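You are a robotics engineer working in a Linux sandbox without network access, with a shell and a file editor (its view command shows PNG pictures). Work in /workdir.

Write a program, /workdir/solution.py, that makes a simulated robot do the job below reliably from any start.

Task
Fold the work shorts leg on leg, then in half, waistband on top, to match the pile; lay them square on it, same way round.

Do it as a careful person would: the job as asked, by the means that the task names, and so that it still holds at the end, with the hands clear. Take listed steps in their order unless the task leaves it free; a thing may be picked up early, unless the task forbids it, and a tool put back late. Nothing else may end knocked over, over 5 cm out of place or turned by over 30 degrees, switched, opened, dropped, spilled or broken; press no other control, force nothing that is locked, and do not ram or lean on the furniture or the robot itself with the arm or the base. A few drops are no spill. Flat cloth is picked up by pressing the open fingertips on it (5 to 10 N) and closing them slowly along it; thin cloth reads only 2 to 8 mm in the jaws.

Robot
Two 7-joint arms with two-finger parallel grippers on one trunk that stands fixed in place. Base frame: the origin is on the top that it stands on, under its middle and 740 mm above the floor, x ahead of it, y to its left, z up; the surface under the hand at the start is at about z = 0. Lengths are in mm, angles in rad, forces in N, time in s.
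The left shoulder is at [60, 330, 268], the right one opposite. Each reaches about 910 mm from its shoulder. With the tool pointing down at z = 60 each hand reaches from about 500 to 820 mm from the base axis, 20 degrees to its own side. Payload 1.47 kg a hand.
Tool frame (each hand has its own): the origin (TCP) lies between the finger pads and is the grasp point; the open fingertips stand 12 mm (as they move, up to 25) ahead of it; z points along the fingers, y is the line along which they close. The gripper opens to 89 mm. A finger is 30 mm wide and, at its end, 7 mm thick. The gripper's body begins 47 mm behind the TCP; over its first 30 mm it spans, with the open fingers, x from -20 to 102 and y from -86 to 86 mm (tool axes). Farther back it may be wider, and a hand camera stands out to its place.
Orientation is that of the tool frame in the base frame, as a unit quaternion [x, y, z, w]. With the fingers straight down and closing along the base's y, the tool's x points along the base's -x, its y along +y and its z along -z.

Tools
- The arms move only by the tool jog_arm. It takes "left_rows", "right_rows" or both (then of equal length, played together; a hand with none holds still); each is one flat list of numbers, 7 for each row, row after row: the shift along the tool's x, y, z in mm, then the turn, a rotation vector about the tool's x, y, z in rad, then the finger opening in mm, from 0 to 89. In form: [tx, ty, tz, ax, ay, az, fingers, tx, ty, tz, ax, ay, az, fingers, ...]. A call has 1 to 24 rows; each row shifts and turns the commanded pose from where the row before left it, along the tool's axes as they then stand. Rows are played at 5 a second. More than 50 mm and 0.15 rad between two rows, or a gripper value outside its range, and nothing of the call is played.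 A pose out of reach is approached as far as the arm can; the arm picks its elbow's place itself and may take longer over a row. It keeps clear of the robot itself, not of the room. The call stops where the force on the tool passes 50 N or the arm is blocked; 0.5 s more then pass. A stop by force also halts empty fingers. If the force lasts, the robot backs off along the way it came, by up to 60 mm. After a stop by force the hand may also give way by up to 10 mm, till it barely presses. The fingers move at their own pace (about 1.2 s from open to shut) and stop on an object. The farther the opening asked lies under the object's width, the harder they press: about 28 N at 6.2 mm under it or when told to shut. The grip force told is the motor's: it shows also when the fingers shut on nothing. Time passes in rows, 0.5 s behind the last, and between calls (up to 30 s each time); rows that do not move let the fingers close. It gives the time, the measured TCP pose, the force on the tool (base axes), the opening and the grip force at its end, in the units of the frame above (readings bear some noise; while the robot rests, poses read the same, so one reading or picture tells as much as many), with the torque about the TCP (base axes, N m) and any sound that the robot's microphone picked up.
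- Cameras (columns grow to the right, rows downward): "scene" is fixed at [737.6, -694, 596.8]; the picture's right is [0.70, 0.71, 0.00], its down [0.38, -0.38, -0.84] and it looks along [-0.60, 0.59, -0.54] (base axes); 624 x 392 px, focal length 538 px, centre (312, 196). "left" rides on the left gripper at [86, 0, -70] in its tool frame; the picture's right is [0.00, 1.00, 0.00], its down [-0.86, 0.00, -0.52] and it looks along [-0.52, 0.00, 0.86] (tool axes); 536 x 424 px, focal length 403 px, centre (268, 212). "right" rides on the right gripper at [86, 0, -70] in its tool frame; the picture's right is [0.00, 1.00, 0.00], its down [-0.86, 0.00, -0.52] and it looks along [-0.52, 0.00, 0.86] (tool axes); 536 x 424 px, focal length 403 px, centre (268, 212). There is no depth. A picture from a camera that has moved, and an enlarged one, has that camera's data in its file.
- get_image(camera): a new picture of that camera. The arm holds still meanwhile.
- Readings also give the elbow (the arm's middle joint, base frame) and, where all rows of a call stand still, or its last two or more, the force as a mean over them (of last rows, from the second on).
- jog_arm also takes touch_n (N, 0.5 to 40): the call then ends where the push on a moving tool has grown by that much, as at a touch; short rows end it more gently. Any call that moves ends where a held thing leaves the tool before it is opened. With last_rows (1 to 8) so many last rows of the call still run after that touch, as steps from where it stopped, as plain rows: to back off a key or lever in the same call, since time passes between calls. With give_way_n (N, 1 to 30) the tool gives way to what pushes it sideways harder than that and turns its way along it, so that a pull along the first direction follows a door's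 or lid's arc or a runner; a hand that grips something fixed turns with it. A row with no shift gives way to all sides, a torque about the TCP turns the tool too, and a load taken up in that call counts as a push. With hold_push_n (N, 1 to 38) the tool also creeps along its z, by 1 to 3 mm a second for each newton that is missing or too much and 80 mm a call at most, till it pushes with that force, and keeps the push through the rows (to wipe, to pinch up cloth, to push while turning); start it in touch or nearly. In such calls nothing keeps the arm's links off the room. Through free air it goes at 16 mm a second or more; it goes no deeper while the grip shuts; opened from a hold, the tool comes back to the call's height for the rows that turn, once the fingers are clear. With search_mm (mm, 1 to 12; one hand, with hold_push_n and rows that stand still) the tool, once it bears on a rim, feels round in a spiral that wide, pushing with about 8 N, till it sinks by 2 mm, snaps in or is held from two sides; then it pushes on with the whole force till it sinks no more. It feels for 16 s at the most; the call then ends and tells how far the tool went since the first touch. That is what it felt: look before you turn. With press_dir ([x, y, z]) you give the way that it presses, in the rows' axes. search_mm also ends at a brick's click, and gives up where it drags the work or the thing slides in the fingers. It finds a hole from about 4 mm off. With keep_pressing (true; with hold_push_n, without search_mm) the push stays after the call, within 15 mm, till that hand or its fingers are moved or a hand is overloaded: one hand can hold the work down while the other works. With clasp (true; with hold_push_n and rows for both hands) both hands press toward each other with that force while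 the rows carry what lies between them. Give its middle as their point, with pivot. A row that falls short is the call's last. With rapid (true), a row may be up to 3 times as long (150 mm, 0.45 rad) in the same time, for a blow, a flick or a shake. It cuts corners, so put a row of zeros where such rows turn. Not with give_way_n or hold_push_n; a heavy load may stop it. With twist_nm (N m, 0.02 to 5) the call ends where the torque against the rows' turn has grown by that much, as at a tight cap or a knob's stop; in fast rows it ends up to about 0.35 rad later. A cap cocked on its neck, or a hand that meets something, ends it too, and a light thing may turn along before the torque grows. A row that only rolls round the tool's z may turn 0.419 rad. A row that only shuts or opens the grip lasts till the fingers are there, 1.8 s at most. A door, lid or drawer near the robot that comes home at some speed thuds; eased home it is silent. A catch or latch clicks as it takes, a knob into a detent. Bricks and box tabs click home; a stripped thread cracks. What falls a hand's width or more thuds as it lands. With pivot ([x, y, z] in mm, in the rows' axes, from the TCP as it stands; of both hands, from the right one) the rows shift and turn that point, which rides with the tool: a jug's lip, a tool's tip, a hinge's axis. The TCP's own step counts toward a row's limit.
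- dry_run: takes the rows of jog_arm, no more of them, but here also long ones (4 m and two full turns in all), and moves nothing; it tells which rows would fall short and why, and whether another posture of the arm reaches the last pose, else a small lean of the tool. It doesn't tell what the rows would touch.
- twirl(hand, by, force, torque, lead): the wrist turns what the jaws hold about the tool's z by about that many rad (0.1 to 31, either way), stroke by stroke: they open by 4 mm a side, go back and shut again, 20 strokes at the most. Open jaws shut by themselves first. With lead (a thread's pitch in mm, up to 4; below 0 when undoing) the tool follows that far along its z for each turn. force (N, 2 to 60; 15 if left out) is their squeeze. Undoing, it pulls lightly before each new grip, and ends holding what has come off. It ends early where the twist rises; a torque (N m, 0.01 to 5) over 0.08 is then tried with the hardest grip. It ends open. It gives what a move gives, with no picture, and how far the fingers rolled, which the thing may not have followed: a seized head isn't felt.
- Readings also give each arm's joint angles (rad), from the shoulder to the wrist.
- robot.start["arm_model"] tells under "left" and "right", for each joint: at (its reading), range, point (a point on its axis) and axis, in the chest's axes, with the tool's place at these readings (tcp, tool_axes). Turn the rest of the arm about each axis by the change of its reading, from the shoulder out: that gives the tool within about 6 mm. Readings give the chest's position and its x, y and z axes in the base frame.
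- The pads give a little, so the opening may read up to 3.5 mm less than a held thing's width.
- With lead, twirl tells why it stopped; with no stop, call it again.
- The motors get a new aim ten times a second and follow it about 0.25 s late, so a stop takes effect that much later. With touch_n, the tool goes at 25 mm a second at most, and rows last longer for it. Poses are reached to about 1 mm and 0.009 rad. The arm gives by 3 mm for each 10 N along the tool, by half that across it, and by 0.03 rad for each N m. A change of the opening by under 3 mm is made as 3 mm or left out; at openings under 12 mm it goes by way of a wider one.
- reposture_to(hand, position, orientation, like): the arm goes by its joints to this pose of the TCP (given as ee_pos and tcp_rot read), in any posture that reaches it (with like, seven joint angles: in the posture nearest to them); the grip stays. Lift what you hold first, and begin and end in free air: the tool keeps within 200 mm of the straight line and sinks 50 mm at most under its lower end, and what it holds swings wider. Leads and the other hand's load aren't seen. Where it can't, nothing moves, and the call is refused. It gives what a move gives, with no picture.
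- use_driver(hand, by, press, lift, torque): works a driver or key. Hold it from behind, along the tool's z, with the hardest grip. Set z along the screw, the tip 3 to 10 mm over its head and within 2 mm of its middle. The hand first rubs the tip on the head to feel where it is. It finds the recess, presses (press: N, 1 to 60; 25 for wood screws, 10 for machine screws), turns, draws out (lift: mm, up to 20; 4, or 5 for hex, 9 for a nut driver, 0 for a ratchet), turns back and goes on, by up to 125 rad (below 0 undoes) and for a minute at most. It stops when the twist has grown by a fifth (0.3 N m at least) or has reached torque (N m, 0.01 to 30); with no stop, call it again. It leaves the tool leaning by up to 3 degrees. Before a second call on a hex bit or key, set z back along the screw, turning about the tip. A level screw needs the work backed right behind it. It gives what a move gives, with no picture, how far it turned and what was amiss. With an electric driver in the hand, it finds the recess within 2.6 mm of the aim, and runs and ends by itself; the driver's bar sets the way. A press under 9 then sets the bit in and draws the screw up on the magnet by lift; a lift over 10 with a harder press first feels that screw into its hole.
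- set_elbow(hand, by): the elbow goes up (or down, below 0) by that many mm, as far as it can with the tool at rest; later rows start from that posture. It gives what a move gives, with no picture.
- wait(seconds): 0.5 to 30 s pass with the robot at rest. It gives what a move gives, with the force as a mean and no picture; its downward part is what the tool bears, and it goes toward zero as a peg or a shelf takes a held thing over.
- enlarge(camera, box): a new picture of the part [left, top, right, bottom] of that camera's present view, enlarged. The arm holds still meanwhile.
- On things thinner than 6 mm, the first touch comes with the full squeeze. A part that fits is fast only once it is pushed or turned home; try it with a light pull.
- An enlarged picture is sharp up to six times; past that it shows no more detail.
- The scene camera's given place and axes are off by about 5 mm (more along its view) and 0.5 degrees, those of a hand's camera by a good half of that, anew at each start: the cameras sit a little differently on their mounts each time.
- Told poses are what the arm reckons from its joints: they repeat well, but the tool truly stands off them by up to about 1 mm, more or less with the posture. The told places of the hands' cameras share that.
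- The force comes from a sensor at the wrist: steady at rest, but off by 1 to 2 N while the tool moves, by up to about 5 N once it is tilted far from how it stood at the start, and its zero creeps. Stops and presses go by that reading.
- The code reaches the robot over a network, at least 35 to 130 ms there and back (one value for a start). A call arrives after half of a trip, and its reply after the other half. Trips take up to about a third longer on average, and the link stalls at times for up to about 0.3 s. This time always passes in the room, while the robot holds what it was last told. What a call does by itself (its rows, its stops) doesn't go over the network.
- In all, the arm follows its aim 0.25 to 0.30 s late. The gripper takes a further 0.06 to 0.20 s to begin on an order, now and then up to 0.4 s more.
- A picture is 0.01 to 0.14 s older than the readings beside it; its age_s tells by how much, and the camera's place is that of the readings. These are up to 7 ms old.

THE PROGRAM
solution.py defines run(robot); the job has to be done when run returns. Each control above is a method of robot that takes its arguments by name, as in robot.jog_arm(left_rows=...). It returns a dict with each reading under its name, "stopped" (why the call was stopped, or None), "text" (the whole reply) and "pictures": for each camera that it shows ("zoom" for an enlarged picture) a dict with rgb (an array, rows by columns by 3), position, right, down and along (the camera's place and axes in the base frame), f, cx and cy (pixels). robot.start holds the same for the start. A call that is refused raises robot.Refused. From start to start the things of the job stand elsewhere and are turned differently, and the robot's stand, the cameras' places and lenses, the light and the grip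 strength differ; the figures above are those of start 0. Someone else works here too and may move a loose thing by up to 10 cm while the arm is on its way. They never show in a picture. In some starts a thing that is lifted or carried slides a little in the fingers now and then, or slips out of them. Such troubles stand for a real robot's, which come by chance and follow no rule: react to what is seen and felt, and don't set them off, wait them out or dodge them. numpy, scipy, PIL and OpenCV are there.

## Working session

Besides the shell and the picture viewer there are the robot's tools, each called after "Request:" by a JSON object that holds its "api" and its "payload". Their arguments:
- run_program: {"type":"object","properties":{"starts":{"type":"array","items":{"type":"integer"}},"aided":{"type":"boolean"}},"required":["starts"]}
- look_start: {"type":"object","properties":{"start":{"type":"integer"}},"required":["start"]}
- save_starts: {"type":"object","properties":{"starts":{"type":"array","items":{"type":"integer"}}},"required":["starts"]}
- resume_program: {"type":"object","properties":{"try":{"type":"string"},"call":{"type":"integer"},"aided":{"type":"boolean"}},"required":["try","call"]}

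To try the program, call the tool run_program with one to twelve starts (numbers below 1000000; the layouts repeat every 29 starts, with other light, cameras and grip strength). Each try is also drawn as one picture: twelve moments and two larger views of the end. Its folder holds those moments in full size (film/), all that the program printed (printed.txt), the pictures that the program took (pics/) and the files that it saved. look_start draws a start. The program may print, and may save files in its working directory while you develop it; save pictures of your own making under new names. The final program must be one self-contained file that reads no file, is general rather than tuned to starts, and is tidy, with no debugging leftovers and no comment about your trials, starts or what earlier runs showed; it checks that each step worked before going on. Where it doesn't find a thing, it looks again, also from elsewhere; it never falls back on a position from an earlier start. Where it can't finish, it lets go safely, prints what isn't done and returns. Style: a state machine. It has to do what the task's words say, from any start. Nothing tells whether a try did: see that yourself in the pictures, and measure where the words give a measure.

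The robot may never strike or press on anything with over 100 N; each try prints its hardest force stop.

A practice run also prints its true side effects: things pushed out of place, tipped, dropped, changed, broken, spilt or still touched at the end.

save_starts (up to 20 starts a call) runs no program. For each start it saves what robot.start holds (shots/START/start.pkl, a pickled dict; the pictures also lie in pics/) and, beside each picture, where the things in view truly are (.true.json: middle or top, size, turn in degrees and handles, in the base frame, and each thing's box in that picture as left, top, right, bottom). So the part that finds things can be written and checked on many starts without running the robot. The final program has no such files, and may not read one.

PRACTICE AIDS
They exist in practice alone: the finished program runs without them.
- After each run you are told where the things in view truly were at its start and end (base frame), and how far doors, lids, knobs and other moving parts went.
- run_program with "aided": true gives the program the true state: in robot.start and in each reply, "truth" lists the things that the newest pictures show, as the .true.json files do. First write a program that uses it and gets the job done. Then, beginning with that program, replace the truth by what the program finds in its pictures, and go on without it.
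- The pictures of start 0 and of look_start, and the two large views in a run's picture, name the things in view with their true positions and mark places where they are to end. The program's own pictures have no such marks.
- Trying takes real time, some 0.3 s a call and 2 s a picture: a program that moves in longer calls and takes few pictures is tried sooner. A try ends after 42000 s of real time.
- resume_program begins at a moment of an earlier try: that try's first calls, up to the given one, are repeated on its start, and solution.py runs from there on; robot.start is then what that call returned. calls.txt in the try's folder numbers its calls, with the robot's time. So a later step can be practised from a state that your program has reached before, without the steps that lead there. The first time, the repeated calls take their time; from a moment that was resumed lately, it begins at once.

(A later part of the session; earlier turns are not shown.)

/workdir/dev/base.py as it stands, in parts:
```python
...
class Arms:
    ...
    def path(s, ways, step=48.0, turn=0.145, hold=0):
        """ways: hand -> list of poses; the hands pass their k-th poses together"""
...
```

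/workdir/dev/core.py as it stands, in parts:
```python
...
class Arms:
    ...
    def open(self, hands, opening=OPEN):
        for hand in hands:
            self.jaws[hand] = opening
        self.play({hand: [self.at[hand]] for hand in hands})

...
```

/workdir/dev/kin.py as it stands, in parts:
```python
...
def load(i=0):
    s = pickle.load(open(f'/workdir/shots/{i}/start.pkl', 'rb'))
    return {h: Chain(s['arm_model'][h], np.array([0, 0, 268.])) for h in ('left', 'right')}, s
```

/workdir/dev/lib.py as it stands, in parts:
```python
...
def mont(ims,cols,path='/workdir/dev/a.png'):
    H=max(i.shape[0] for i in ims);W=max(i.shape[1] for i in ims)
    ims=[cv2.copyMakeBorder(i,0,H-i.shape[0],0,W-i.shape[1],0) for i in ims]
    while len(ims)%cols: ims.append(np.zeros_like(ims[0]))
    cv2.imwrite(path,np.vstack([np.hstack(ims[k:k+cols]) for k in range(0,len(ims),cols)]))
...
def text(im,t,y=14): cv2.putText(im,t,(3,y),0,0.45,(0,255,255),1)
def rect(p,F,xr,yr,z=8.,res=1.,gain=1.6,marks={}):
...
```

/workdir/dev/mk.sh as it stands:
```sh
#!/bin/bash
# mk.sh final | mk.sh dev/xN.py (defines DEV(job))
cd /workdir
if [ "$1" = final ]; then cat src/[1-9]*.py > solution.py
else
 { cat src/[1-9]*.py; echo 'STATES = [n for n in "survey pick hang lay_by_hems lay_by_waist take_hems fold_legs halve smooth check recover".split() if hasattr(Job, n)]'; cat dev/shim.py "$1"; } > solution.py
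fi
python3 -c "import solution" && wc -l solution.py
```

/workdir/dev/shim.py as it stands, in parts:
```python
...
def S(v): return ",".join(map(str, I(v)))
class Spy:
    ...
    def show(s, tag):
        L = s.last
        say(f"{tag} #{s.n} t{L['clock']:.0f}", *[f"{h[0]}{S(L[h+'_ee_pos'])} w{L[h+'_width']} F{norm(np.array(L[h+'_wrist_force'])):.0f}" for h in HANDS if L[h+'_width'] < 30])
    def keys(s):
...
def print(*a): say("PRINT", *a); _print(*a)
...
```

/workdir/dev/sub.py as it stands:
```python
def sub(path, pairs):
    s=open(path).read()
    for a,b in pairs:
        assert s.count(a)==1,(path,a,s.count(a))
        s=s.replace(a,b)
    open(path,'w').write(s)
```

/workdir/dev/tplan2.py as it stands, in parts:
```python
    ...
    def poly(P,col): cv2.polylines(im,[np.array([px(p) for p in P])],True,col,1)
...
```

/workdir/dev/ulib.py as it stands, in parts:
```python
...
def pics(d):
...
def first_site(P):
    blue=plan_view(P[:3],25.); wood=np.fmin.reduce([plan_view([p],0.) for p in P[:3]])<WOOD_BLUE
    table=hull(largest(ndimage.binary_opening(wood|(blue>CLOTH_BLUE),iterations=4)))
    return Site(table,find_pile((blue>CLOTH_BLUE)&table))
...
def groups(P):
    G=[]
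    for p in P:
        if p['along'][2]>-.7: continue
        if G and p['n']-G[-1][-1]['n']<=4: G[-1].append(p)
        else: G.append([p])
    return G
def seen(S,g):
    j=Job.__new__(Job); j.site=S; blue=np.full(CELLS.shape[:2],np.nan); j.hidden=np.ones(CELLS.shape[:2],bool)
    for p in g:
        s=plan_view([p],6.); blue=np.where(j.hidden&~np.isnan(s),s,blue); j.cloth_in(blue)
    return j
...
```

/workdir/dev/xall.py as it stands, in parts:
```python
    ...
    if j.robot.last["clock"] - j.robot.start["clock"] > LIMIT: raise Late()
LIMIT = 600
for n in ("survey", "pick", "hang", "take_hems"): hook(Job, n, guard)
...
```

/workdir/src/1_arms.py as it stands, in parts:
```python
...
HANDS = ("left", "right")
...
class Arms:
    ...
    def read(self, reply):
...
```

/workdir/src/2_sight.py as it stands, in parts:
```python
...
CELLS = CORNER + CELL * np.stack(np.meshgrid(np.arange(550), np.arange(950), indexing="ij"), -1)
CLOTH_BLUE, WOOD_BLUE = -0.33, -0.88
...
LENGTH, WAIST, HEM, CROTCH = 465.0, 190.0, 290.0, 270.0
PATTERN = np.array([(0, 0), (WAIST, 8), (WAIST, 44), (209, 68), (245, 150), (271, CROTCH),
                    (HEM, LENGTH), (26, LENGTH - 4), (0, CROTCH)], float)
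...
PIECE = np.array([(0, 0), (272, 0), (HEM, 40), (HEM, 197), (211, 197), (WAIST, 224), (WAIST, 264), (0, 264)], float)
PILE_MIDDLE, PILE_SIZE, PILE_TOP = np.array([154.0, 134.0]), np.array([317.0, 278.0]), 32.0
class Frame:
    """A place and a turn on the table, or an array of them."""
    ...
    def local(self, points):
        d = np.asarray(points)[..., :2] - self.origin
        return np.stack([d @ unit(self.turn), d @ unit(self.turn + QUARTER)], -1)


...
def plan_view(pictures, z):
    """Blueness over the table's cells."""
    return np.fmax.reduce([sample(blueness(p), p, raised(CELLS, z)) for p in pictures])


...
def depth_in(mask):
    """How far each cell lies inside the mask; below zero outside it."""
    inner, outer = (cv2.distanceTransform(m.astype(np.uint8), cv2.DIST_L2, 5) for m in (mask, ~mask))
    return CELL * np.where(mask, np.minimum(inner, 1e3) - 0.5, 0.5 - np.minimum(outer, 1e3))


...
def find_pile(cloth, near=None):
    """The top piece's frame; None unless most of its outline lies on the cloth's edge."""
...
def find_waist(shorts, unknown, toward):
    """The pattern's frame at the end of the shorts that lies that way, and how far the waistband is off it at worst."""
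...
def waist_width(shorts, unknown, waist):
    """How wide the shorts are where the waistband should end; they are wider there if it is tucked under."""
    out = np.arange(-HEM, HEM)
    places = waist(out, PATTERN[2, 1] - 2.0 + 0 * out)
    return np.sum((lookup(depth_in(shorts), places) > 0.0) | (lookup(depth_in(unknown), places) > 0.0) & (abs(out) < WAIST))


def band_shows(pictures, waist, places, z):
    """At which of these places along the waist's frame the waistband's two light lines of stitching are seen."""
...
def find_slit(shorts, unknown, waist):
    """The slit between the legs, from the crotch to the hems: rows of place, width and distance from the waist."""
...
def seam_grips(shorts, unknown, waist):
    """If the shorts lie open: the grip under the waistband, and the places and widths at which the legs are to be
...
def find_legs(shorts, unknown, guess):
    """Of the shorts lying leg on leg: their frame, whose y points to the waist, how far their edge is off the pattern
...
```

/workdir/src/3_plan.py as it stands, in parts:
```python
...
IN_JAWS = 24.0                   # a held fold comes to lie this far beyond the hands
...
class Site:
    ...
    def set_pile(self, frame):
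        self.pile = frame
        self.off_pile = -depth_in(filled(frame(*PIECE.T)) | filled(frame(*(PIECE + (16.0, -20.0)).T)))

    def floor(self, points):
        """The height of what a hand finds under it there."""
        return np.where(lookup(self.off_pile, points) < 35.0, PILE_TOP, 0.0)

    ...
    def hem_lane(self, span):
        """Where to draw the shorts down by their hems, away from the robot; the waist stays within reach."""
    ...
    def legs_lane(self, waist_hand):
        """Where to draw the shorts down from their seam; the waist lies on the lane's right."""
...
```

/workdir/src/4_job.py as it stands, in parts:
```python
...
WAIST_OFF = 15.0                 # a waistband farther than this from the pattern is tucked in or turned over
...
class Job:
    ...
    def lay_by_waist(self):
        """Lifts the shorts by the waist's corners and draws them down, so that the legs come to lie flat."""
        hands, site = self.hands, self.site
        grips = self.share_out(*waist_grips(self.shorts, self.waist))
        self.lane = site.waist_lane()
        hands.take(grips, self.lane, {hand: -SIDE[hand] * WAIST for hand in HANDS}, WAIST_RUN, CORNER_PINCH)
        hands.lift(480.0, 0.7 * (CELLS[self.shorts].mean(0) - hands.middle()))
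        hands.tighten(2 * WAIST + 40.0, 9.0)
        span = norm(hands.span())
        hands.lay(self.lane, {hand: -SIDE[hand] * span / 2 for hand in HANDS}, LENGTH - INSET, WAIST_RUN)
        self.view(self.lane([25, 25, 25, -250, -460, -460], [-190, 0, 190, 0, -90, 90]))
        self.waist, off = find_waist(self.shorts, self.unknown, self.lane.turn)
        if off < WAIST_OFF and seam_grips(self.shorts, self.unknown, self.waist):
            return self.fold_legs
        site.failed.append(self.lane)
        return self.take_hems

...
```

View /workdir/dev/a.png

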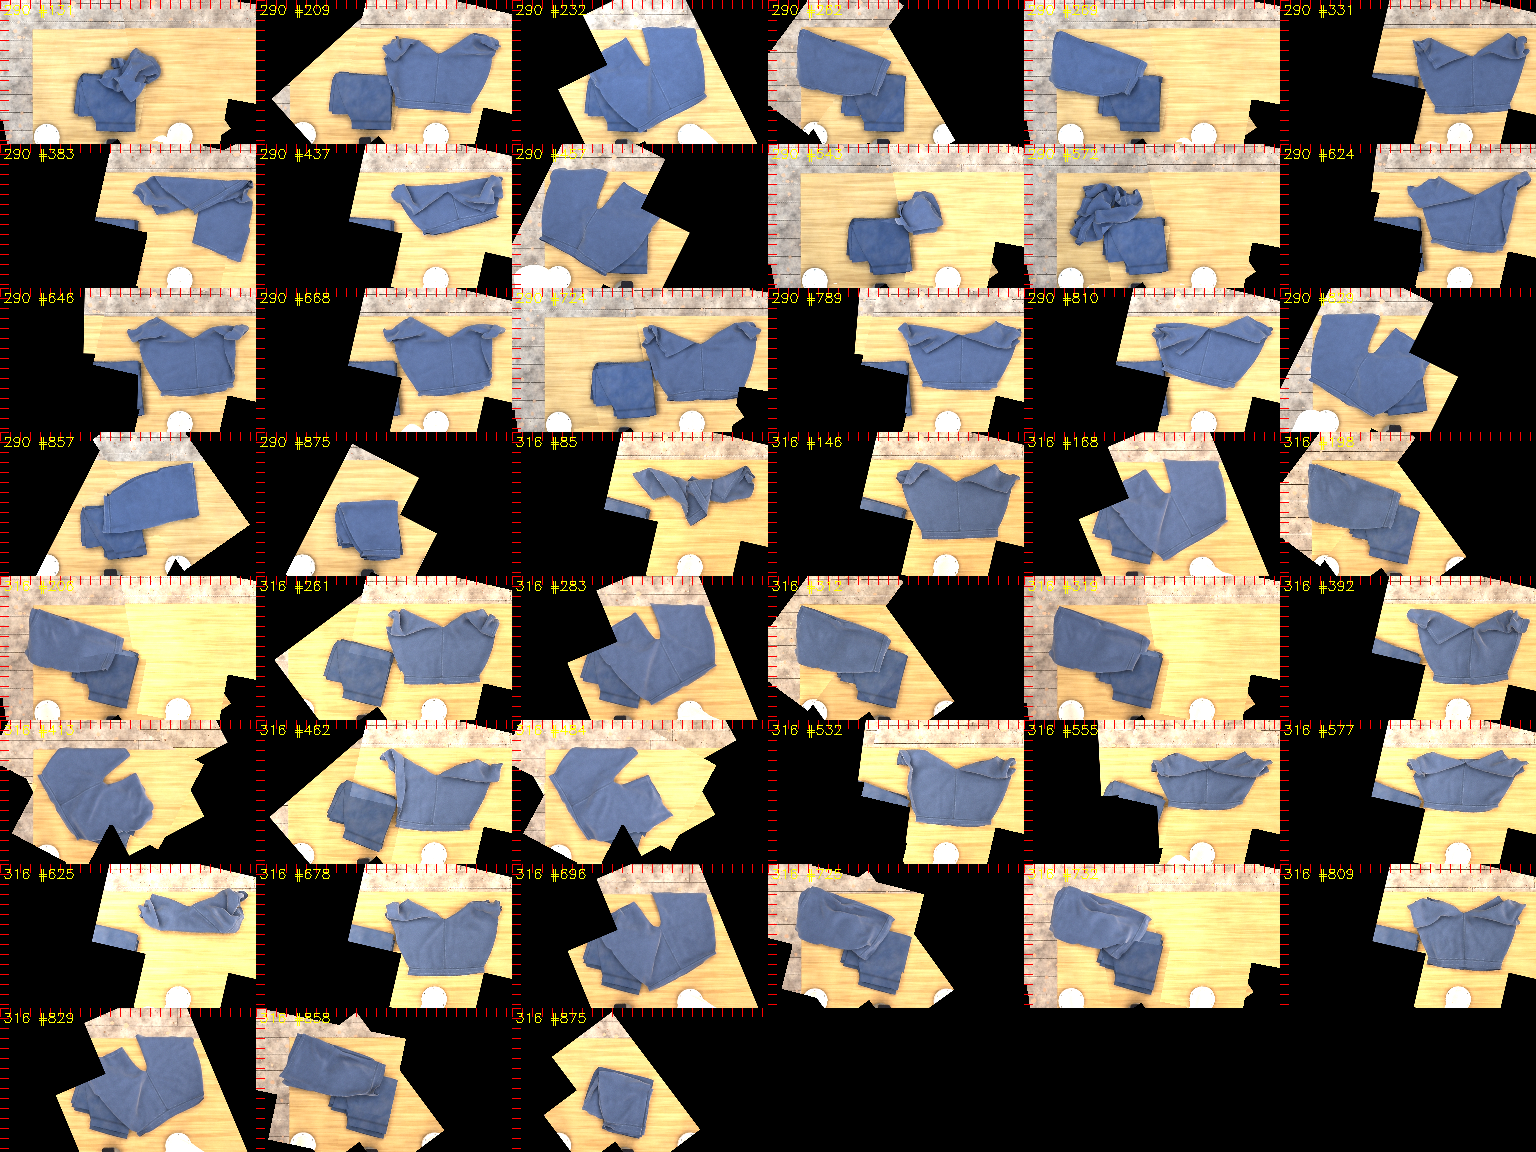

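```bash
cd /workdir && cat > dev/t1.py <<'P'
exec(open('/workdir/dev/ulib.py').read())
ims=[]
for d in ('290','316','315'):
    P=pics('038_start'+d); S=first_site(P)
    for g in groups(P):
        v=[p for p in g if abs(p['position'][2]-620)<15]
        if not v: continue
        S.set_pile(find_pile((plan_view([g[0]],28.)>CLOTH_BLUE)&(S.table>-40),S.pile(*PILE_MIDDLE)) or S.pile)
        j=seen(S,v); R=[]
        for h in HANDS:
            l=S.legs_lane(h)[0]; guess=Frame(l(IN_JAWS,-LENGTH/2),l.turn+np.pi)
            R.append((find_legs(j.shorts,j.unknown|(S.table<0),guess),find_legs(j.shorts,j.unknown,guess)))
        (legs,off,hems),(_,o0,h0)=min(R,key=lambda r:r[0][1])
        im,to=rect(v[0],legs,(-60,360),(-520,50),res=1.6,gain=1.5); poly(im,to,legs(*(PATTERN*(1,-1)).T))
        for m,c in ((j.shorts,(0,0,255)),(j.unknown|(S.table<0),(255,0,255))):
            for q in to(CELLS[abs(depth_in(m))<1.5]).astype(int): cv2.circle(im,tuple(map(int,q)),0,c)
        text(im,f"{d} #{g[0]['n']} {o0:.0f}>{off:.0f} h{hems:.0f}"); ims.append(im)
mont(ims,4)
P
python3 dev/t1.py
```

```text
(no output)
```

View /workdir/dev/a.png

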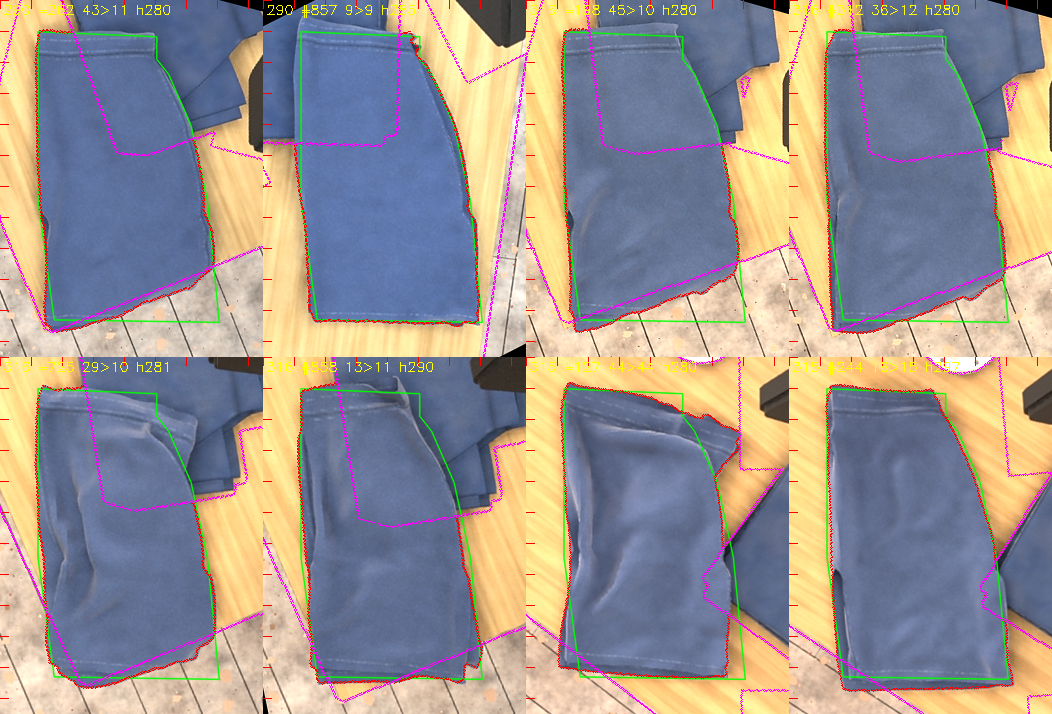

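```bash
cd /workdir && cat > dev/t1.py <<'P'
exec(open('/workdir/dev/ulib.py').read())
def fm(c): return ' '.join(f"{int(v*100):2d}" for v in c)
def f(d):
    o=[]
    P=pics(d); P=[p for p in P if p['cam'] in HANDS]; S=first_site(P); places=np.linspace(-30,-160,5)
    for i,p in enumerate(P):
        if p['along'][2]>-.7 or abs(p['position'][2]-620)>15 or abs(P[i-1]['position'][2]-560)>15: continue
        v=[q for q in P[i:i+3] if abs(q['position'][2]-620)<15]
        S.set_pile(find_pile((plan_view([P[i-1]],28.)>CLOTH_BLUE)&(S.table>-40),S.pile(*PILE_MIDDLE)) or S.pile)
        j=seen(S,v); R=[]
        for h in HANDS:
            l=S.legs_lane(h)[0]; guess=Frame(l(IN_JAWS,-LENGTH/2),l.turn+np.pi)
            R.append(find_legs(j.shorts,j.unknown|(S.table<0),guess))
        legs,off,hems=min(R,key=lambda r:r[1]); B=Frame(legs.origin,legs.turn+np.pi)
        s=f"{d[9:]} #{p['n']} off{off:.0f} [{fm(band_c(v,B,places,12+float(S.floor(B(-140,20)))))}]"
        c=[q for q in P[i:i+6] if abs(q['position'][2]-560)<15 and q['along'][2]<-.7]
        if c: s+=f" final [{fm(band_c(c[:1],Frame(S.pile(*PIECE[-1]),S.pile.turn+np.pi),places,50.))}] [{fm(band_c(c[:1],Frame(S.pile(0,262),S.pile.turn+np.pi-.07),places,50.))}]"
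        o.append(s)
    return '\n'.join(o)
from multiprocessing import Pool
D=[os.path.basename(x) for x in sorted(glob.glob('/workdir/runs/03[78]_*'))]
with Pool(4) as p: print('\n'.join(x for x in p.map(f,D) if x))
P
python3 dev/t1.py
```

```text
36 #132 off14 [11 12 10 10  5] final [10 11 11 10 10] [10 11 12 10  9]
39 #378 off12 [ 7  9  5  1  1] final [ 4  6  7  3  0] [ 5  6  7  3  0]
42 #138 off132 [ 0  0  0  0  0] final [ 2  5  4  4  4] [13 14 10  2  4]
43 #134 off18 [11 12  9  8  6] final [ 9 11  8 10  8] [ 9 11  9  9  8]
48 #141 off13 [11 13 10  7  5]
48 #310 off50 [ 0  1  3  4  4]
51 #154 off9 [ 6  5  4  6  1] final [ 7  6  6  6  6] [ 7  8  5  7  6]
53 #131 off23 [10 13 11  9  0] final [ 9 10 11  9  6] [ 8 13 10 10  6]
54 #133 off13 [ 4  2  2  1  0]
55 #349 off7 [ 0  1  2  3  3] final [ 5  4  5  4  2] [ 5  4  4  4  2]
57 #132 off15 [ 8 10  6  3 -1] final [ 9 10  9  7  4] [ 9 11  9  7  4]
58 #131 off11 [11 11  5  3  5] final [11 11  9  9  4] [10 13  9  9  4]
61 #134 off9 [ 8  7  4  0  0] final [ 7 13 11  8  3] [ 8 11 11  8  3]
290 #264 off11 [11 10  5  3  5]
290 #859 off9 [ 8  5 10 12  2] final [ 8 10  9  5  8] [ 8 12  9  5  9]
300 #128 off15 [12 14 11 10  3] final [12 14 12 10 11] [12 12 11 10 10]
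301 #383 off22 [ 7  4  3  9  8] final [ 4  7  3  7  8] [ 5  7  5  6  8]
306 #192 off12 [ 8 10  9  7  7] final [ 9 10  7  6  8] [ 9  9  7  6  9]
307 #540 off11 [12 10  8  6  7] final [10  9 11  8 11] [ 8  9 13  8 11]
307 #814 off13 [ 8 11  9  3  1] final [10 10  9  6 10] [10 11  9  6 10]
308 #245 off21 [ 8  7  6  5  3] final [ 6  7  6  3  4] [ 5  9  4  3  5]
310 #300 off11 [10 14 10  5 11] final [ 5 11 14  7  9] [ 5 12 14  9  7]
310 #478 off10 [ 7  5  7  4  2] final [ 5  7  8  6  5] [ 4  7  8  6  5]
311 #127 off9 [ 7  8  4  2  2] final [ 7  9  5  2  2] [ 7  9  5  2  2]
313 #127 off14 [11 11  8  9  9] final [10 12 11  9 10] [10 12 11  9 10]
315 #129 off44 [ 4  4  5 -1  0]
315 #246 off15 [ 6  8  5  3  1] final [ 3  9 10  1  8] [ 2  8 10  2  8]
316 #200 off10 [11 10  8  8  1]
316 #314 off12 [ 7  8 12 14 12]
316 #727 off10 [ 3  5  5  5  0]
316 #860 off11 [ 0  5  3  7  5] final [ 4  7  5  2  6] [ 4  6  6  2  6]
317 #127 off21 [ 6  4  3  6  6] final [ 4 10 11  7  9] [ 4 10 11  7 10]
```

```bash
cd /workdir && cat > dev/t1.py <<'P'
exec(open('/workdir/dev/ulib.py').read())
def f(d):
    P=pics(d); S=first_site(P); l=S.hem_lane(540.); o=[]
    for g in groups(P)[1:]:
        if abs(g[0]['position'][2]-740)>20 or len(g)==3 and g[0]['cam']!=g[1]['cam'] and g[1]['n']-g[0]['n']==1: continue
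        j=seen(S,g)
        if not j.shorts.any(): continue
        w,off=find_waist(j.shorts,j.unknown,l.turn+np.pi)
        if w.local(CELLS[j.shorts])[:,1].max()>425 and len(find_slit(j.shorts,j.unknown,w))>25: continue
        b=band_shows(g,w,(-150.,-100.,0.,100.,150.),10.); e=waist_width(j.shorts,j.unknown,w)-2*WAIST
        new=b.sum()>1 and off<2.1*WAIST_OFF and -35<e<(22 if off<.7*WAIST_OFF else 9); b3=b[::2]
        old=b3.sum()>1 and off<(1.6 if b3.all() else .7)*WAIST_OFF
        im=None
        if new!=old:
            im,to=rect(g[0],w,(-260,260),(-50,170),res=1.7,gain=1.6); text(im,f"{d[9:]} #{g[0]['n']} off{off:.0f} e{e:.0f} {'OK' if new else 'no'}")
        o.append((old,new,im))
    return o
from multiprocessing import Pool
D=[os.path.basename(x) for x in sorted(glob.glob('/workdir/runs/038_*'))]
with Pool(4) as p: R=sum(p.map(f,D),[])
print(Counter((bool(a),bool(b)) for a,b,_ in R)); mont([i for _,_,i in R if i is not None],4)
P
python3 dev/t1.py; python3 - <<'P'
exec(open('/workdir/dev/sub.py').read())
sub('/workdir/dev/shim.py',[("""w{L[h+'_width']} F{""","""w{L[h+'_width']} g{L[h+'_gripper_force']:.0f} F{""")])
sub('/workdir/dev/xall.py',[("LIMIT = 600","LIMIT = 900\nhook(Hands, 'sweep', None, lambda h, r, o: min(o.values()) == 0 and not all(map(h.has_cloth, o)) and h.robot.show('  miss'))\nhook(Arms, 'confirm_hold', lambda h, o: not all(map(h.has_cloth, o)) and h.robot.show('  nohold'))")])
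P
dev/mk.sh dev/xall.py
```

```text
Counter({(True, True): 26, (False, False): 23, (False, True): 18, (True, False): 2})
1411 solution.py
```

View /workdir/dev/a.png

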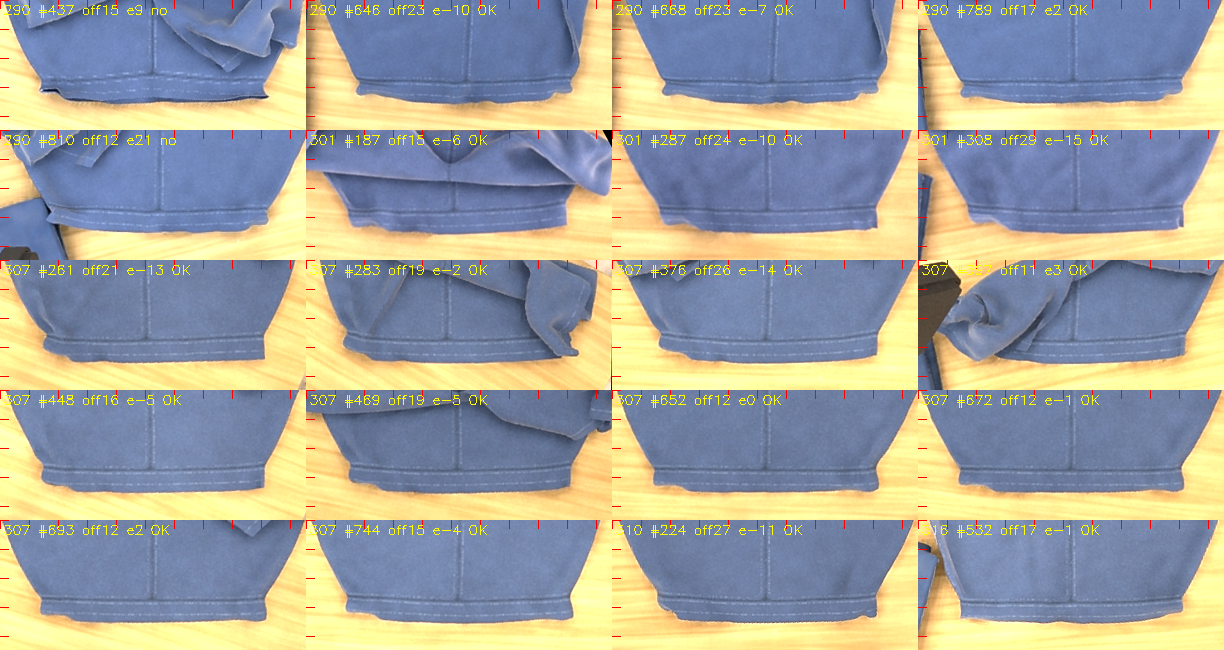

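```bash
cd /workdir && python3 - <<'P'
exec(open('/workdir/dev/sub.py').read())
sub('/workdir/src/4_job.py',[("""        if off < WAIST_OFF and seam_grips(self.shorts, self.unknown, self.waist):
""","""        # Each further pinch leaves a crease in the waist's corners.
        creases = min(5.0 * len(site.failed), WAIST_OFF)
        if off < WAIST_OFF + creases and seam_grips(self.shorts, self.unknown, self.waist):
""")])
P
dev/mk.sh dev/xall.py
```

```text
1413 solution.py
```

Request:
{"api": "run_program", "payload": {"starts": [290,316,307,301,87,84,90,83,60,62,63,67], "aided": true}}

```text
start 290: the program ran to its end; ended at 1025 s after 449 calls; force stops 5, the hardest at 64 N; side effects: none; picture: runs/042_start290/film.png
truly, at the start (base frame, mm): blue work shorts middle [318.0, -344.0, 27.0], its own corners (two of the hem, then the upper outer ends) [[272.0, -307.0, 2.0], [283.0, -432.0, 1.0], [278.0, -374.0, 13.0], [229.0, -346.0, 1.0]], the middle of its top edge [298.0, -485.0, 34.0], 24% lying open; folded work shorts middle [227.0, 42.0, 24.0], turned 89.0 degrees; folded work shorts middle [247.0, 43.0, 8.0], turned 87.0 degrees
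truly, at the end (base frame, mm): blue work shorts middle [380.0, -238.0, 16.0], its own corners (two of the hem, then the upper outer ends) [[603.0, -420.0, 6.0], [583.0, -406.0, 1.0], [374.0, -19.0, 47.0], [365.0, -40.0, 65.0]], the middle of its top edge [187.0, -48.0, 38.0], 48% lying open
lay_by_waist: a hand did not get to its place
lay_by_waist: a hand did not get to its place
lay_by_waist: a hand did not get to its place
lay_by_waist: a hand did not get to its place
hang: the left hand has no hold of the cloth
lay_by_waist: a hand did not get to its place
halve: the legs don't lie on each other

start 316: the program ran to its end; ended at 898 s after 379 calls; force stops 0; side effects: none; picture: runs/042_start316/film.png
truly, at the start (base frame, mm): blue work shorts middle [382.0, -359.0, 27.0], its own corners (two of the hem, then the upper outer ends) [[356.0, -308.0, 1.0], [316.0, -426.0, 1.0], [334.0, -371.0, 13.0], [300.0, -326.0, 1.0]], the middle of its top edge [308.0, -481.0, 33.0], 24% lying open; folded work shorts middle [255.0, 54.0, 24.0], turned 78.0 degrees; folded work shorts middle [268.0, 42.0, 8.0], turned 75.0 degrees
truly, at the end (base frame, mm): blue work shorts middle [256.0, 30.0, 44.0], its own corners (two of the hem, then the upper outer ends) [[282.0, 194.0, 42.0], [227.0, 198.0, 34.0], [127.0, 115.0, 45.0], [130.0, 123.0, 61.0]], the middle of its top edge [73.0, -60.0, 52.0], 31% lying open
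hang: the left hand has no hold of the cloth
hang: the left hand has no hold of the cloth
check: the shorts stick out over the pile
Done: the shorts lie folded on the pile.

start 307: the program ran to its end; ended at 436 s after 199 calls; force stops 0; side effects: none; picture: runs/042_start307/film.png
truly, at the start (base frame, mm): blue work shorts middle [288.0, -98.0, 27.0], its own corners (two of the hem, then the upper outer ends) [[255.0, -51.0, 2.0], [230.0, -172.0, 1.0], [241.0, -116.0, 13.0], [202.0, -75.0, 1.0]], the middle of its top edge [230.0, -228.0, 34.0], 24% lying open; folded work shorts middle [317.0, 421.0, 24.0], turned 91.0 degrees; folded work shorts middle [336.0, 423.0, 8.0], turned 88.0 degrees
truly, at the end (base frame, mm): blue work shorts middle [323.0, 395.0, 43.0], its own corners (two of the hem, then the upper outer ends) [[264.0, 559.0, 36.0], [231.0, 536.0, 47.0], [194.0, 444.0, 51.0], [201.0, 449.0, 63.0]], the middle of its top edge [188.0, 266.0, 51.0], 30% lying open; folded work shorts middle [317.0, 421.0, 24.0], turned 91.0 degrees; folded work shorts middle [336.0, 423.0, 8.0], turned 88.0 degrees
hang: the left hand has no hold of the cloth
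hang: the left hand has no hold of the cloth
Done: the shorts lie folded on the pile.

start 301: the program ran to its end; ended at 344 s after 156 calls; force stops 0; side effects: none; picture: runs/042_start301/film.png
truly, at the start (base frame, mm): blue work shorts middle [318.0, -52.0, 27.0], its own corners (two of the hem, then the upper outer ends) [[274.0, -16.0, 2.0], [283.0, -140.0, 1.0], [278.0, -83.0, 13.0], [230.0, -54.0, 1.0]], the middle of its top edge [297.0, -193.0, 34.0], 24% lying open; folded work shorts middle [321.0, 357.0, 24.0], turned 73.0 degrees; folded work shorts middle [331.0, 342.0, 8.0], turned 70.0 degrees
truly, at the end (base frame, mm): blue work shorts middle [328.0, 344.0, 44.0], its own corners (two of the hem, then the upper outer ends) [[348.0, 496.0, 34.0], [299.0, 515.0, 39.0], [201.0, 426.0, 48.0], [224.0, 449.0, 43.0]], the middle of its top edge [149.0, 286.0, 52.0], 30% lying open; folded work shorts middle [321.0, 357.0, 24.0], turned 73.0 degrees; folded work shorts middle [331.0, 342.0, 8.0], turned 70.0 degrees
hang: the right hand has no hold of the cloth
hang: the left hand has no hold of the cloth
Done: the shorts lie folded on the pile.

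start 87: the program ran to its end; ended at 904 s after 394 calls; force stops 0; side effects: none; picture: runs/042_start87/film.png
truly, at the start (base frame, mm): blue work shorts middle [318.0, -344.0, 27.0], its own corners (two of the hem, then the upper outer ends) [[272.0, -307.0, 2.0], [283.0, -432.0, 1.0], [278.0, -374.0, 13.0], [229.0, -346.0, 1.0]], the middle of its top edge [298.0, -485.0, 34.0], 24% lying open; folded work shorts middle [227.0, 42.0, 24.0], turned 89.0 degrees; folded work shorts middle [247.0, 43.0, 8.0], turned 87.0 degrees
truly, at the end (base frame, mm): blue work shorts middle [349.0, -28.0, 55.0], its own corners (two of the hem, then the upper outer ends) [[347.0, 6.0, 116.0], [425.0, -43.0, 3.0], [397.0, -40.0, 2.0], [311.0, -22.0, 36.0]], the middle of its top edge [269.0, -82.0, 34.0], 16% lying open
halve: the legs don't lie on each other
hang: the left hand has no hold of the cloth
hang: the left hand has no hold of the cloth
hang: the right hand has no hold of the cloth
hang: the right hand has no hold of the cloth
hang: the cloth left the left hand
hang: the left hand has no hold of the cloth

start 84: the program ran to its end; ended at 281 s after 123 calls; force stops 0; side effects: none; picture: runs/042_start84/film.png
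truly, at the start (base frame, mm): blue work shorts middle [382.0, -359.0, 27.0], its own corners (two of the hem, then the upper outer ends) [[356.0, -308.0, 1.0], [316.0, -426.0, 1.0], [334.0, -371.0, 13.0], [300.0, -326.0, 1.0]], the middle of its top edge [308.0, -481.0, 33.0], 24% lying open; folded work shorts middle [255.0, 54.0, 24.0], turned 78.0 degrees; folded work shorts middle [268.0, 42.0, 8.0], turned 75.0 degrees
truly, at the end (base frame, mm): blue work shorts middle [260.0, 33.0, 45.0], its own corners (two of the hem, then the upper outer ends) [[233.0, 209.0, 42.0], [275.0, 211.0, 32.0], [149.0, 135.0, 57.0], [131.0, 108.0, 46.0]], the middle of its top edge [79.0, -41.0, 55.0], 31% lying open
Done: the shorts lie folded on the pile.

start 90: the program ran to its end; ended at 341 s after 146 calls; force stops 0; side effects: none; picture: runs/042_start90/film.png
truly, at the start (base frame, mm): blue work shorts middle [293.0, -414.0, 27.0], its own corners (two of the hem, then the upper outer ends) [[253.0, -373.0, 1.0], [247.0, -496.0, 1.0], [249.0, -440.0, 13.0], [204.0, -405.0, 1.0]], the middle of its top edge [255.0, -552.0, 34.0], 24% lying open; folded work shorts middle [257.0, 71.0, 24.0], turned 110.0 degrees; folded work shorts middle [280.0, 66.0, 8.0], turned 108.0 degrees
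truly, at the end (base frame, mm): blue work shorts middle [275.0, 65.0, 45.0], its own corners (two of the hem, then the upper outer ends) [[198.0, 168.0, 34.0], [141.0, 195.0, 38.0], [126.0, 48.0, 51.0], [142.0, 71.0, 61.0]], the middle of its top edge [189.0, -105.0, 59.0], 29% lying open
Done: the shorts lie folded on the pile.

start 83: the program ran to its end; ended at 449 s after 194 calls; force stops 0; side effects: none; picture: runs/042_start83/film.png
truly, at the start (base frame, mm): blue work shorts middle [295.0, -355.0, 27.0], its own corners (two of the hem, then the upper outer ends) [[260.0, -309.0, 1.0], [240.0, -431.0, 1.0], [249.0, -375.0, 13.0], [208.0, -335.0, 1.0]], the middle of its top edge [241.0, -487.0, 33.0], 24% lying open; folded work shorts middle [244.0, 78.0, 24.0], turned 93.0 degrees; folded work shorts middle [263.0, 80.0, 8.0], turned 90.0 degrees
truly, at the end (base frame, mm): blue work shorts middle [255.0, 58.0, 44.0], its own corners (two of the hem, then the upper outer ends) [[207.0, 221.0, 33.0], [141.0, 205.0, 25.0], [131.0, 108.0, 46.0], [129.0, 126.0, 54.0]], the middle of its top edge [116.0, -67.0, 53.0], 29% lying open
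hang: the right hand has no hold of the cloth
Done: the shorts lie folded on the pile.

start 60: the program ran to its end; ended at 354 s after 151 calls; force stops 0; side effects: none; picture: runs/042_start60/film.png
truly, at the start (base frame, mm): blue work shorts middle [241.0, -52.0, 27.0], its own corners (two of the hem, then the upper outer ends) [[227.0, 4.0, 2.0], [160.0, -101.0, 1.0], [191.0, -52.0, 13.0], [169.0, 0.0, 1.0]], the middle of its top edge [139.0, -152.0, 33.0], 24% lying open; folded work shorts middle [500.0, 425.0, 24.0], turned 46.0 degrees; folded work shorts middle [515.0, 414.0, 8.0], turned 44.0 degrees
truly, at the end (base frame, mm): blue work shorts middle [491.0, 407.0, 44.0], its own corners (two of the hem, then the upper outer ends) [[575.0, 532.0, 34.0], [530.0, 584.0, 31.0], [430.0, 528.0, 46.0], [446.0, 537.0, 66.0]], the middle of its top edge [300.0, 423.0, 53.0], 30% lying open; folded work shorts middle [500.0, 425.0, 24.0], turned 46.0 degrees
Done: the shorts lie folded on the pile.

start 62: the program ran to its end; ended at 351 s after 155 calls; force stops 0; side effects: none; picture: runs/042_start62/film.png
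truly, at the start (base frame, mm): blue work shorts middle [203.0, -34.0, 27.0], its own corners (two of the hem, then the upper outer ends) [[196.0, 23.0, 2.0], [117.0, -73.0, 1.0], [153.0, -28.0, 13.0], [138.0, 26.0, 1.0]], the middle of its top edge [90.0, -121.0, 33.0], 24% lying open
truly, at the end (base frame, mm): blue work shorts middle [478.0, 447.0, 44.0], its own corners (two of the hem, then the upper outer ends) [[574.0, 584.0, 35.0], [525.0, 617.0, 39.0], [436.0, 576.0, 46.0], [467.0, 585.0, 53.0]], the middle of its top edge [301.0, 502.0, 54.0], 30% lying open; folded work shorts middle [493.0, 468.0, 24.0], turned 35.0 degrees; folded work shorts middle [496.0, 450.0, 8.0], turned 32.0 degrees
hang: the right hand has no hold of the cloth
hang: the left hand has no hold of the cloth
Done: the shorts lie folded on the pile.

start 63: the program ran to its end; ended at 1004 s after 453 calls; force stops 0; side effects: none; picture: runs/042_start63/film.png
truly, at the start (base frame, mm): blue work shorts middle [378.0, -238.0, 27.0], its own corners (two of the hem, then the upper outer ends) [[330.0, -206.0, 2.0], [352.0, -328.0, 1.0], [341.0, -272.0, 13.0], [290.0, -248.0, 1.0]], the middle of its top edge [372.0, -380.0, 34.0], 24% lying open; folded work shorts middle [299.0, 233.0, 24.0], turned 102.0 degrees; folded work shorts middle [316.0, 230.0, 8.0], turned 100.0 degrees
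truly, at the end (base frame, mm): blue work shorts middle [317.0, 220.0, 44.0], its own corners (two of the hem, then the upper outer ends) [[217.0, 369.0, 37.0], [288.0, 384.0, 33.0], [168.0, 240.0, 61.0], [181.0, 264.0, 41.0]], the middle of its top edge [180.0, 87.0, 38.0], 29% lying open
hang: the left hand has no hold of the cloth
halve: the legs don't lie on each other
hang: no low corner is seen
halve: the legs don't lie on each other
hang: the left hand has no hold of the cloth
hang: no low corner is seen
hang: the left hand has no hold of the cloth
Done: the shorts lie folded on the pile.

start 67: the program ran to its end; ended at 652 s after 284 calls; force stops 0; side effects: none; picture: runs/042_start67/film.png
truly, at the start (base frame, mm): blue work shorts middle [292.0, -157.0, 27.0], its own corners (two of the hem, then the upper outer ends) [[267.0, -106.0, 1.0], [224.0, -222.0, 1.0], [243.0, -168.0, 13.0], [211.0, -122.0, 1.0]], the middle of its top edge [214.0, -277.0, 34.0], 24% lying open; folded work shorts middle [284.0, 233.0, 24.0], turned 89.0 degrees; folded work shorts middle [304.0, 232.0, 8.0], turned 86.0 degrees
truly, at the end (base frame, mm): blue work shorts middle [304.0, 218.0, 44.0], its own corners (two of the hem, then the upper outer ends) [[317.0, 384.0, 27.0], [259.0, 393.0, 41.0], [168.0, 273.0, 40.0], [158.0, 272.0, 52.0]], the middle of its top edge [136.0, 99.0, 52.0], 31% lying open
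hang: the left hand has no hold of the cloth
halve: the legs don't lie on each other
hang: the right hand has no hold of the cloth
Done: the shorts lie folded on the pile.
```

```bash
cd /workdir; grep -h "nohold\|miss" runs/042_*/say.txt | cut -c1-110; python3 - <<'P'
import glob,re,collections
for d in sorted(glob.glob('runs/042*')):
    t=open(d+'/say.txt').read(); T=collections.defaultdict(set)
    for w,g in re.findall(r' w([\d.]+) g(-?\d+)',t):
        if float(w)<4.5: T[float(w)].add(int(g))
    print(d[14:],' '.join(f"{w}:{','.join(map(str,sorted(g)))}" for w,g in sorted(T.items())))
P
grep -B6 -A1 "PRINT lay_by_waist" runs/042_start290/say.txt | cut -c1-200 | head -36
```

```text
  nohold #286 t655 l417,-100,280 w3.2 g4 F1 r339,-42,880 w4.0 g20 F2
  nohold #22 t53 l339,2,880 w8.1 g21 F2 r326,-49,352 w4.1 g3 F1
  nohold #55 t117 l293,-180,228 w3.2 g4 F1 r339,-42,881 w4.1 g6 F2
  nohold #37 t79 l304,-107,216 w0.0 g21 F0 r339,-41,880 w4.3 g5 F3
  nohold #82 t183 l285,16,292 w3.1 g5 F0 r341,-38,877 w4.3 g27 F3
  nohold #21 t52 l308,-26,343 w3.2 g3 F1 r341,-41,879 w4.5 g12 F3
  nohold #34 t81 l307,-18,339 w2.9 g5 F1 r339,-42,880 w4.5 g12 F3
  nohold #23 t47 l340,44,880 w4.3 g23 F2 r344,156,360 w0.0 g19 F1
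  nohold #51 t110 l284,38,204 w4.3 g3 F0 r341,-2,880 w4.1 g7 F3
  nohold #36 t82 l333,-114,231 w4.3 g4 F1 r340,-41,881 w3.3 g28 F3
  nohold #285 t630 l288,-57,274 w3.3 g5 F1 r339,-40,880 w3.6 g7 F3
  nohold #351 t766 l299,-31,252 w3.3 g3 F1 r340,-42,880 w3.6 g6 F3
  nohold #37 t80 l344,-53,176 w2.8 g5 F1 r340,-42,881 w2.0 g25 F2
  nohold #177 t412 l381,107,602 w2.0 g25 F1 r382,-144,769 w2.8 g5 F2
  nohold #86 t201 l340,3,881 w3.7 g28 F2 r305,13,221 w2.8 g4 F0
  nohold #179 t416 l338,-105,238 w3.1 g4 F1 r341,-40,878 w5.1 g28 F4
  nohold #192 t445 l334,-111,237 w3.1 g3 F1 r339,-42,880 w5.1 g28 F4
  nohold #226 t505 l341,3,881 w1.4 g28 F3 r376,-61,177 w5.1 g4 F2
  nohold #257 t576 l340,1,879 w3.7 g28 F3 r401,-55,390 w5.1 g3 F2
  nohold #383 t876 l381,103,770 w3.7 g4 F2 r379,-145,601 w3.1 g9 F1
290 2.3:7,20 2.9:7,8,9,20 3.2:4,5,6,20 3.6:6,7,20 4.0:6,20 4.4:12,20
301 2.9:27,28 3.2:4,28 4.1:3,6,7,28
307 0.0:21 2.4:25,26 2.9:9,10,26 3.1:5 4.0:26 4.3:5,6,26,27
316 1.9:21 2.6:5,20,21 2.9:5,6 3.2:3,5,6,20,21 3.5:6,21,22 3.8:21
60 2.3:23 2.9:8,9 4.0:23 4.3:7
62 0.0:19 3.1:7,8 3.6:6 4.1:6,7 4.3:3,22,23
63 2.0:4 2.3:28 2.6:9,28 3.3:3,5,7,27,28 3.6:6,7,8,9,28 4.0:6,7,8,28 4.3:4,18
67 2.0:25 2.4:25,26 2.8:5,25 4.0:5,25 4.4:5
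83 2.3:8,9 2.8:4,11,12 3.2:12 3.7:28 3.9:8,27,28 4.4:9,27,28
84 2.5:28 2.9:28 4.0:28 4.3:28
87 0.0:20 1.4:28 1.7:28 2.0:27 2.4:8,9,27 2.7:7,8 3.1:3,4,8,9,11,28 3.7:4,7,28 4.1:7,8,9,10,28 4.4:6,10
90 2.4:28 4.1:28
  taut 369 T8.3
  lay 260,260 130
   ~l #65 w8.8>4.4 z500
   ~r #68 w9.6>5.6 z63
   ~r #69 w5.6>4.0 z60
 ! stop lay_by_waist 69 stopped in row 5 (right hand): the force on the tool passed its limit at 64 N (the readings are from after the
PRINT lay_by_waist: a hand did not get to its place
RECOVER #69 t159 l412,369,40 w4.4 g20 F1 r134,135,60 w4.0 g20 F2
--
  shut #128 t287 l236,-232,27 w9.6 g17 F7 r251,-582,27 w9.6 g19 F8
   ~l #132 w8.8>5.6 z473
  taut 379 T8.3
  lay 260,260 130
   ~r #135 w9.2>4.0 z498
 ! stop lay_by_waist 139 stopped in row 5 (right hand): the force on the tool passed its limit at 56 N (the readings are from after the
PRINT lay_by_waist: a hand did not get to its place
RECOVER #139 t311 l414,372,39 w4.8 g20 F1 r130,133,60 w4.0 g20 F4
--
  pinch l237,-254 Wa:25 N:177 r261,-606 Wb:7 N:182
 ! wound right 189 261,-605,150 [0.7, -1.6, -1.2, 2.5, -1.3, 1.9, -1.6]
  shut #192 t435 l238,-256,28 w10.8 g19 F8 r263,-606,27 w5.2 g13 F8
  taut 375 T8.2
  lay 260,260 130
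 ! stop lay_by_waist 203 stopped in row 5 (right hand): the force on the tool passed its limit at 56 N (the readings are from after the
PRINT lay_by_waist: a hand did not get to its place
RECOVER #203 t458 l412,374,39 w10.0 g18 F1 r130,135,61 w4.4 g12 F2
--
LAY_BY_WAIST #254 t573
  pinch l240,-216 Wa:24 N:173 r234,-560 Wb:10 N:177
  shut #258 t590 l240,-218,28 w10.4 g18 F6 r236,-561,27 w4.8 g20 F8
  taut 370 T8.3
  lay 260,260 130
 ! stop lay_by_waist 269 stopped in row 5 (right hand): the force on the tool passed its limit at 63 N (the readings are from after the
PRINT lay_by_waist: a hand did not get to its place
RECOVER #269 t613 l413,370,42 w10.4 g19 F1 r133,131,60 w4.4 g20 F7
--
```

```bash
cd /workdir; python3 - <<'P'
import glob,re,numpy as np
R=set()
for d in sorted(glob.glob('runs/0[234]*')):
    try: t=open(d+'/say.txt').read()
    except: continue
    for l in t.split('\n'):
        for h,x,y,z in re.findall(r' ([lr])(-?\d+),(-?\d+),(-?\d+) w',l):
            r=np.hypot(int(x)-60,int(y)+(330 if h=='l' else -330))
            if r<250 and int(z)<200: R.add((int(r),d[5:8]+'_'+d[14:],l.split()[0],h+x+','+y))
print(sorted(R))
P
grep -h "passed its limit" runs/02[5-9]*/say.txt runs/03*/say.txt | cut -c1-110; cat > dev/t1.py <<'P'
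exec(open('/workdir/dev/ulib.py').read())
L=load('042_start290'); ims=[]
for f in sorted(glob.glob('/workdir/runs/042_start290/film/*.png')): print(os.path.basename(f),end=' ')
for d in ('042_start290','042_start87','042_start63','042_start67'):
    L=load(d)
    for i,it in enumerate(L):
        n=it.get('notes',{})
        if 'legs' in n:
            legs=Frame(*n['legs']); v=[x for x in L[i-2:i+1] if abs(x['pic']['position'][2]-620)<15]
            im,to=rect(v[0]['pic'],legs,(-100,360),(-520,70),res=1.8,gain=1.5); poly(im,to,legs(*(PATTERN*(1,-1)).T)); text(im,f"{d[9:]} #{it['call']}"); ims.append(im)
mont(ims,4)
P
python3 dev/t1.py
```

```text
[(152, '037_61', 'shut', 'l209,-296'), (158, '028_35', 'shut', 'r212,284'), (168, '042_316', 'shut', 'l228,-332'), (174, '037_39', 'shut', 'r209,239'), (175, '028_31', 'shut', 'r224,267'), (175, '042_60', 'shut', 'r216,249'), (178, '037_55', 'shut', 'l209,-232'), (178, '042_84', 'shut', 'l212,-237'), (180, '042_316', 'shut', 'l196,-211'), (190, '037_57', 'shut', 'r200,201'), (192, '042_290', 'shut', 'l238,-256'), (193, '037_55', 'shut', 'l200,-196'), (193, '037_58', 'shut', 'l235,-248'), (194, '042_290', 'laid', 'r114,143'), (201, '042_290', 'shut', 'l236,-232'), (201, '042_87', 'laid', 'l130,-141'), (205, '028_41', 'shut', 'r238,228'), (207, '042_290', 'RECOVER', 'r130,135'), (208, '042_290', 'RECOVER', 'r134,135'), (208, '042_290', 'shut', 'l231,-211'), (209, '042_290', 'RECOVER', 'r130,133'), (210, '042_87', 'shut', 'l229,-205'), (211, '042_290', 'RECOVER', 'r133,131'), (212, '020_27', 'laid', 'l55,-118'), (212, '042_290', 'RECOVER', 'r131,130'), (212, '042_290', 'shut', 'l240,-218'), (214, '042_290', 'shut', 'l222,-190'), (216, '037_51', 'shut', 'r186,154'), (217, '042_83', 'laid', 'l101,-116'), (219, '042_316', 'laid', 'l128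,-121'), (220, '020_27', 'laid', 'l45,-110'), (220, '037_36', 'shut', 'r193,154'), (220, '042_290', 'shut', 'l239,-202'), (222, '037_55', 'laid', 'l127,-118'), (222, '037_55', 'laid', 'l128,-118'), (223, '028_29', 'shut', 'l281,-296'), (223, '037_54', 'laid', 'l126,-116'), (224, '037_43', 'shut', 'r249,208'), (224, '042_316', 'laid', 'l125,-115'), (224, '042_316', 'laid', 'l127,-116'), (230, '037_51', 'laid', 'r84,101'), (232, '042_83', 'shut', 'l262,-214'), (233, '028_33', 'laid', 'r82,98'), (233, '042_62', 'shut', 'r247,190'), (235, '037_39', 'laid', 'r109,100'), (235, '042_84', 'laid', 'l108,-99'), (236, '037_54', 'shut', 'l254,-195'), (243, '037_54', 'shut', 'l249,-176'), (243, '042_316', 'shut', 'l244,-170'), (248, '042_301', 'laid', 'l112,-87'), (249, '042_307', 'laid', 'l124,-89')]
00_0s.png 01_56s.png 02_97s.png 03_155s.png 04_229s.png 05_333s.png 06_444s.png 07_599s.png 08_704s.png 09_864s.png 10_942s.png 11_1025s.png 
```

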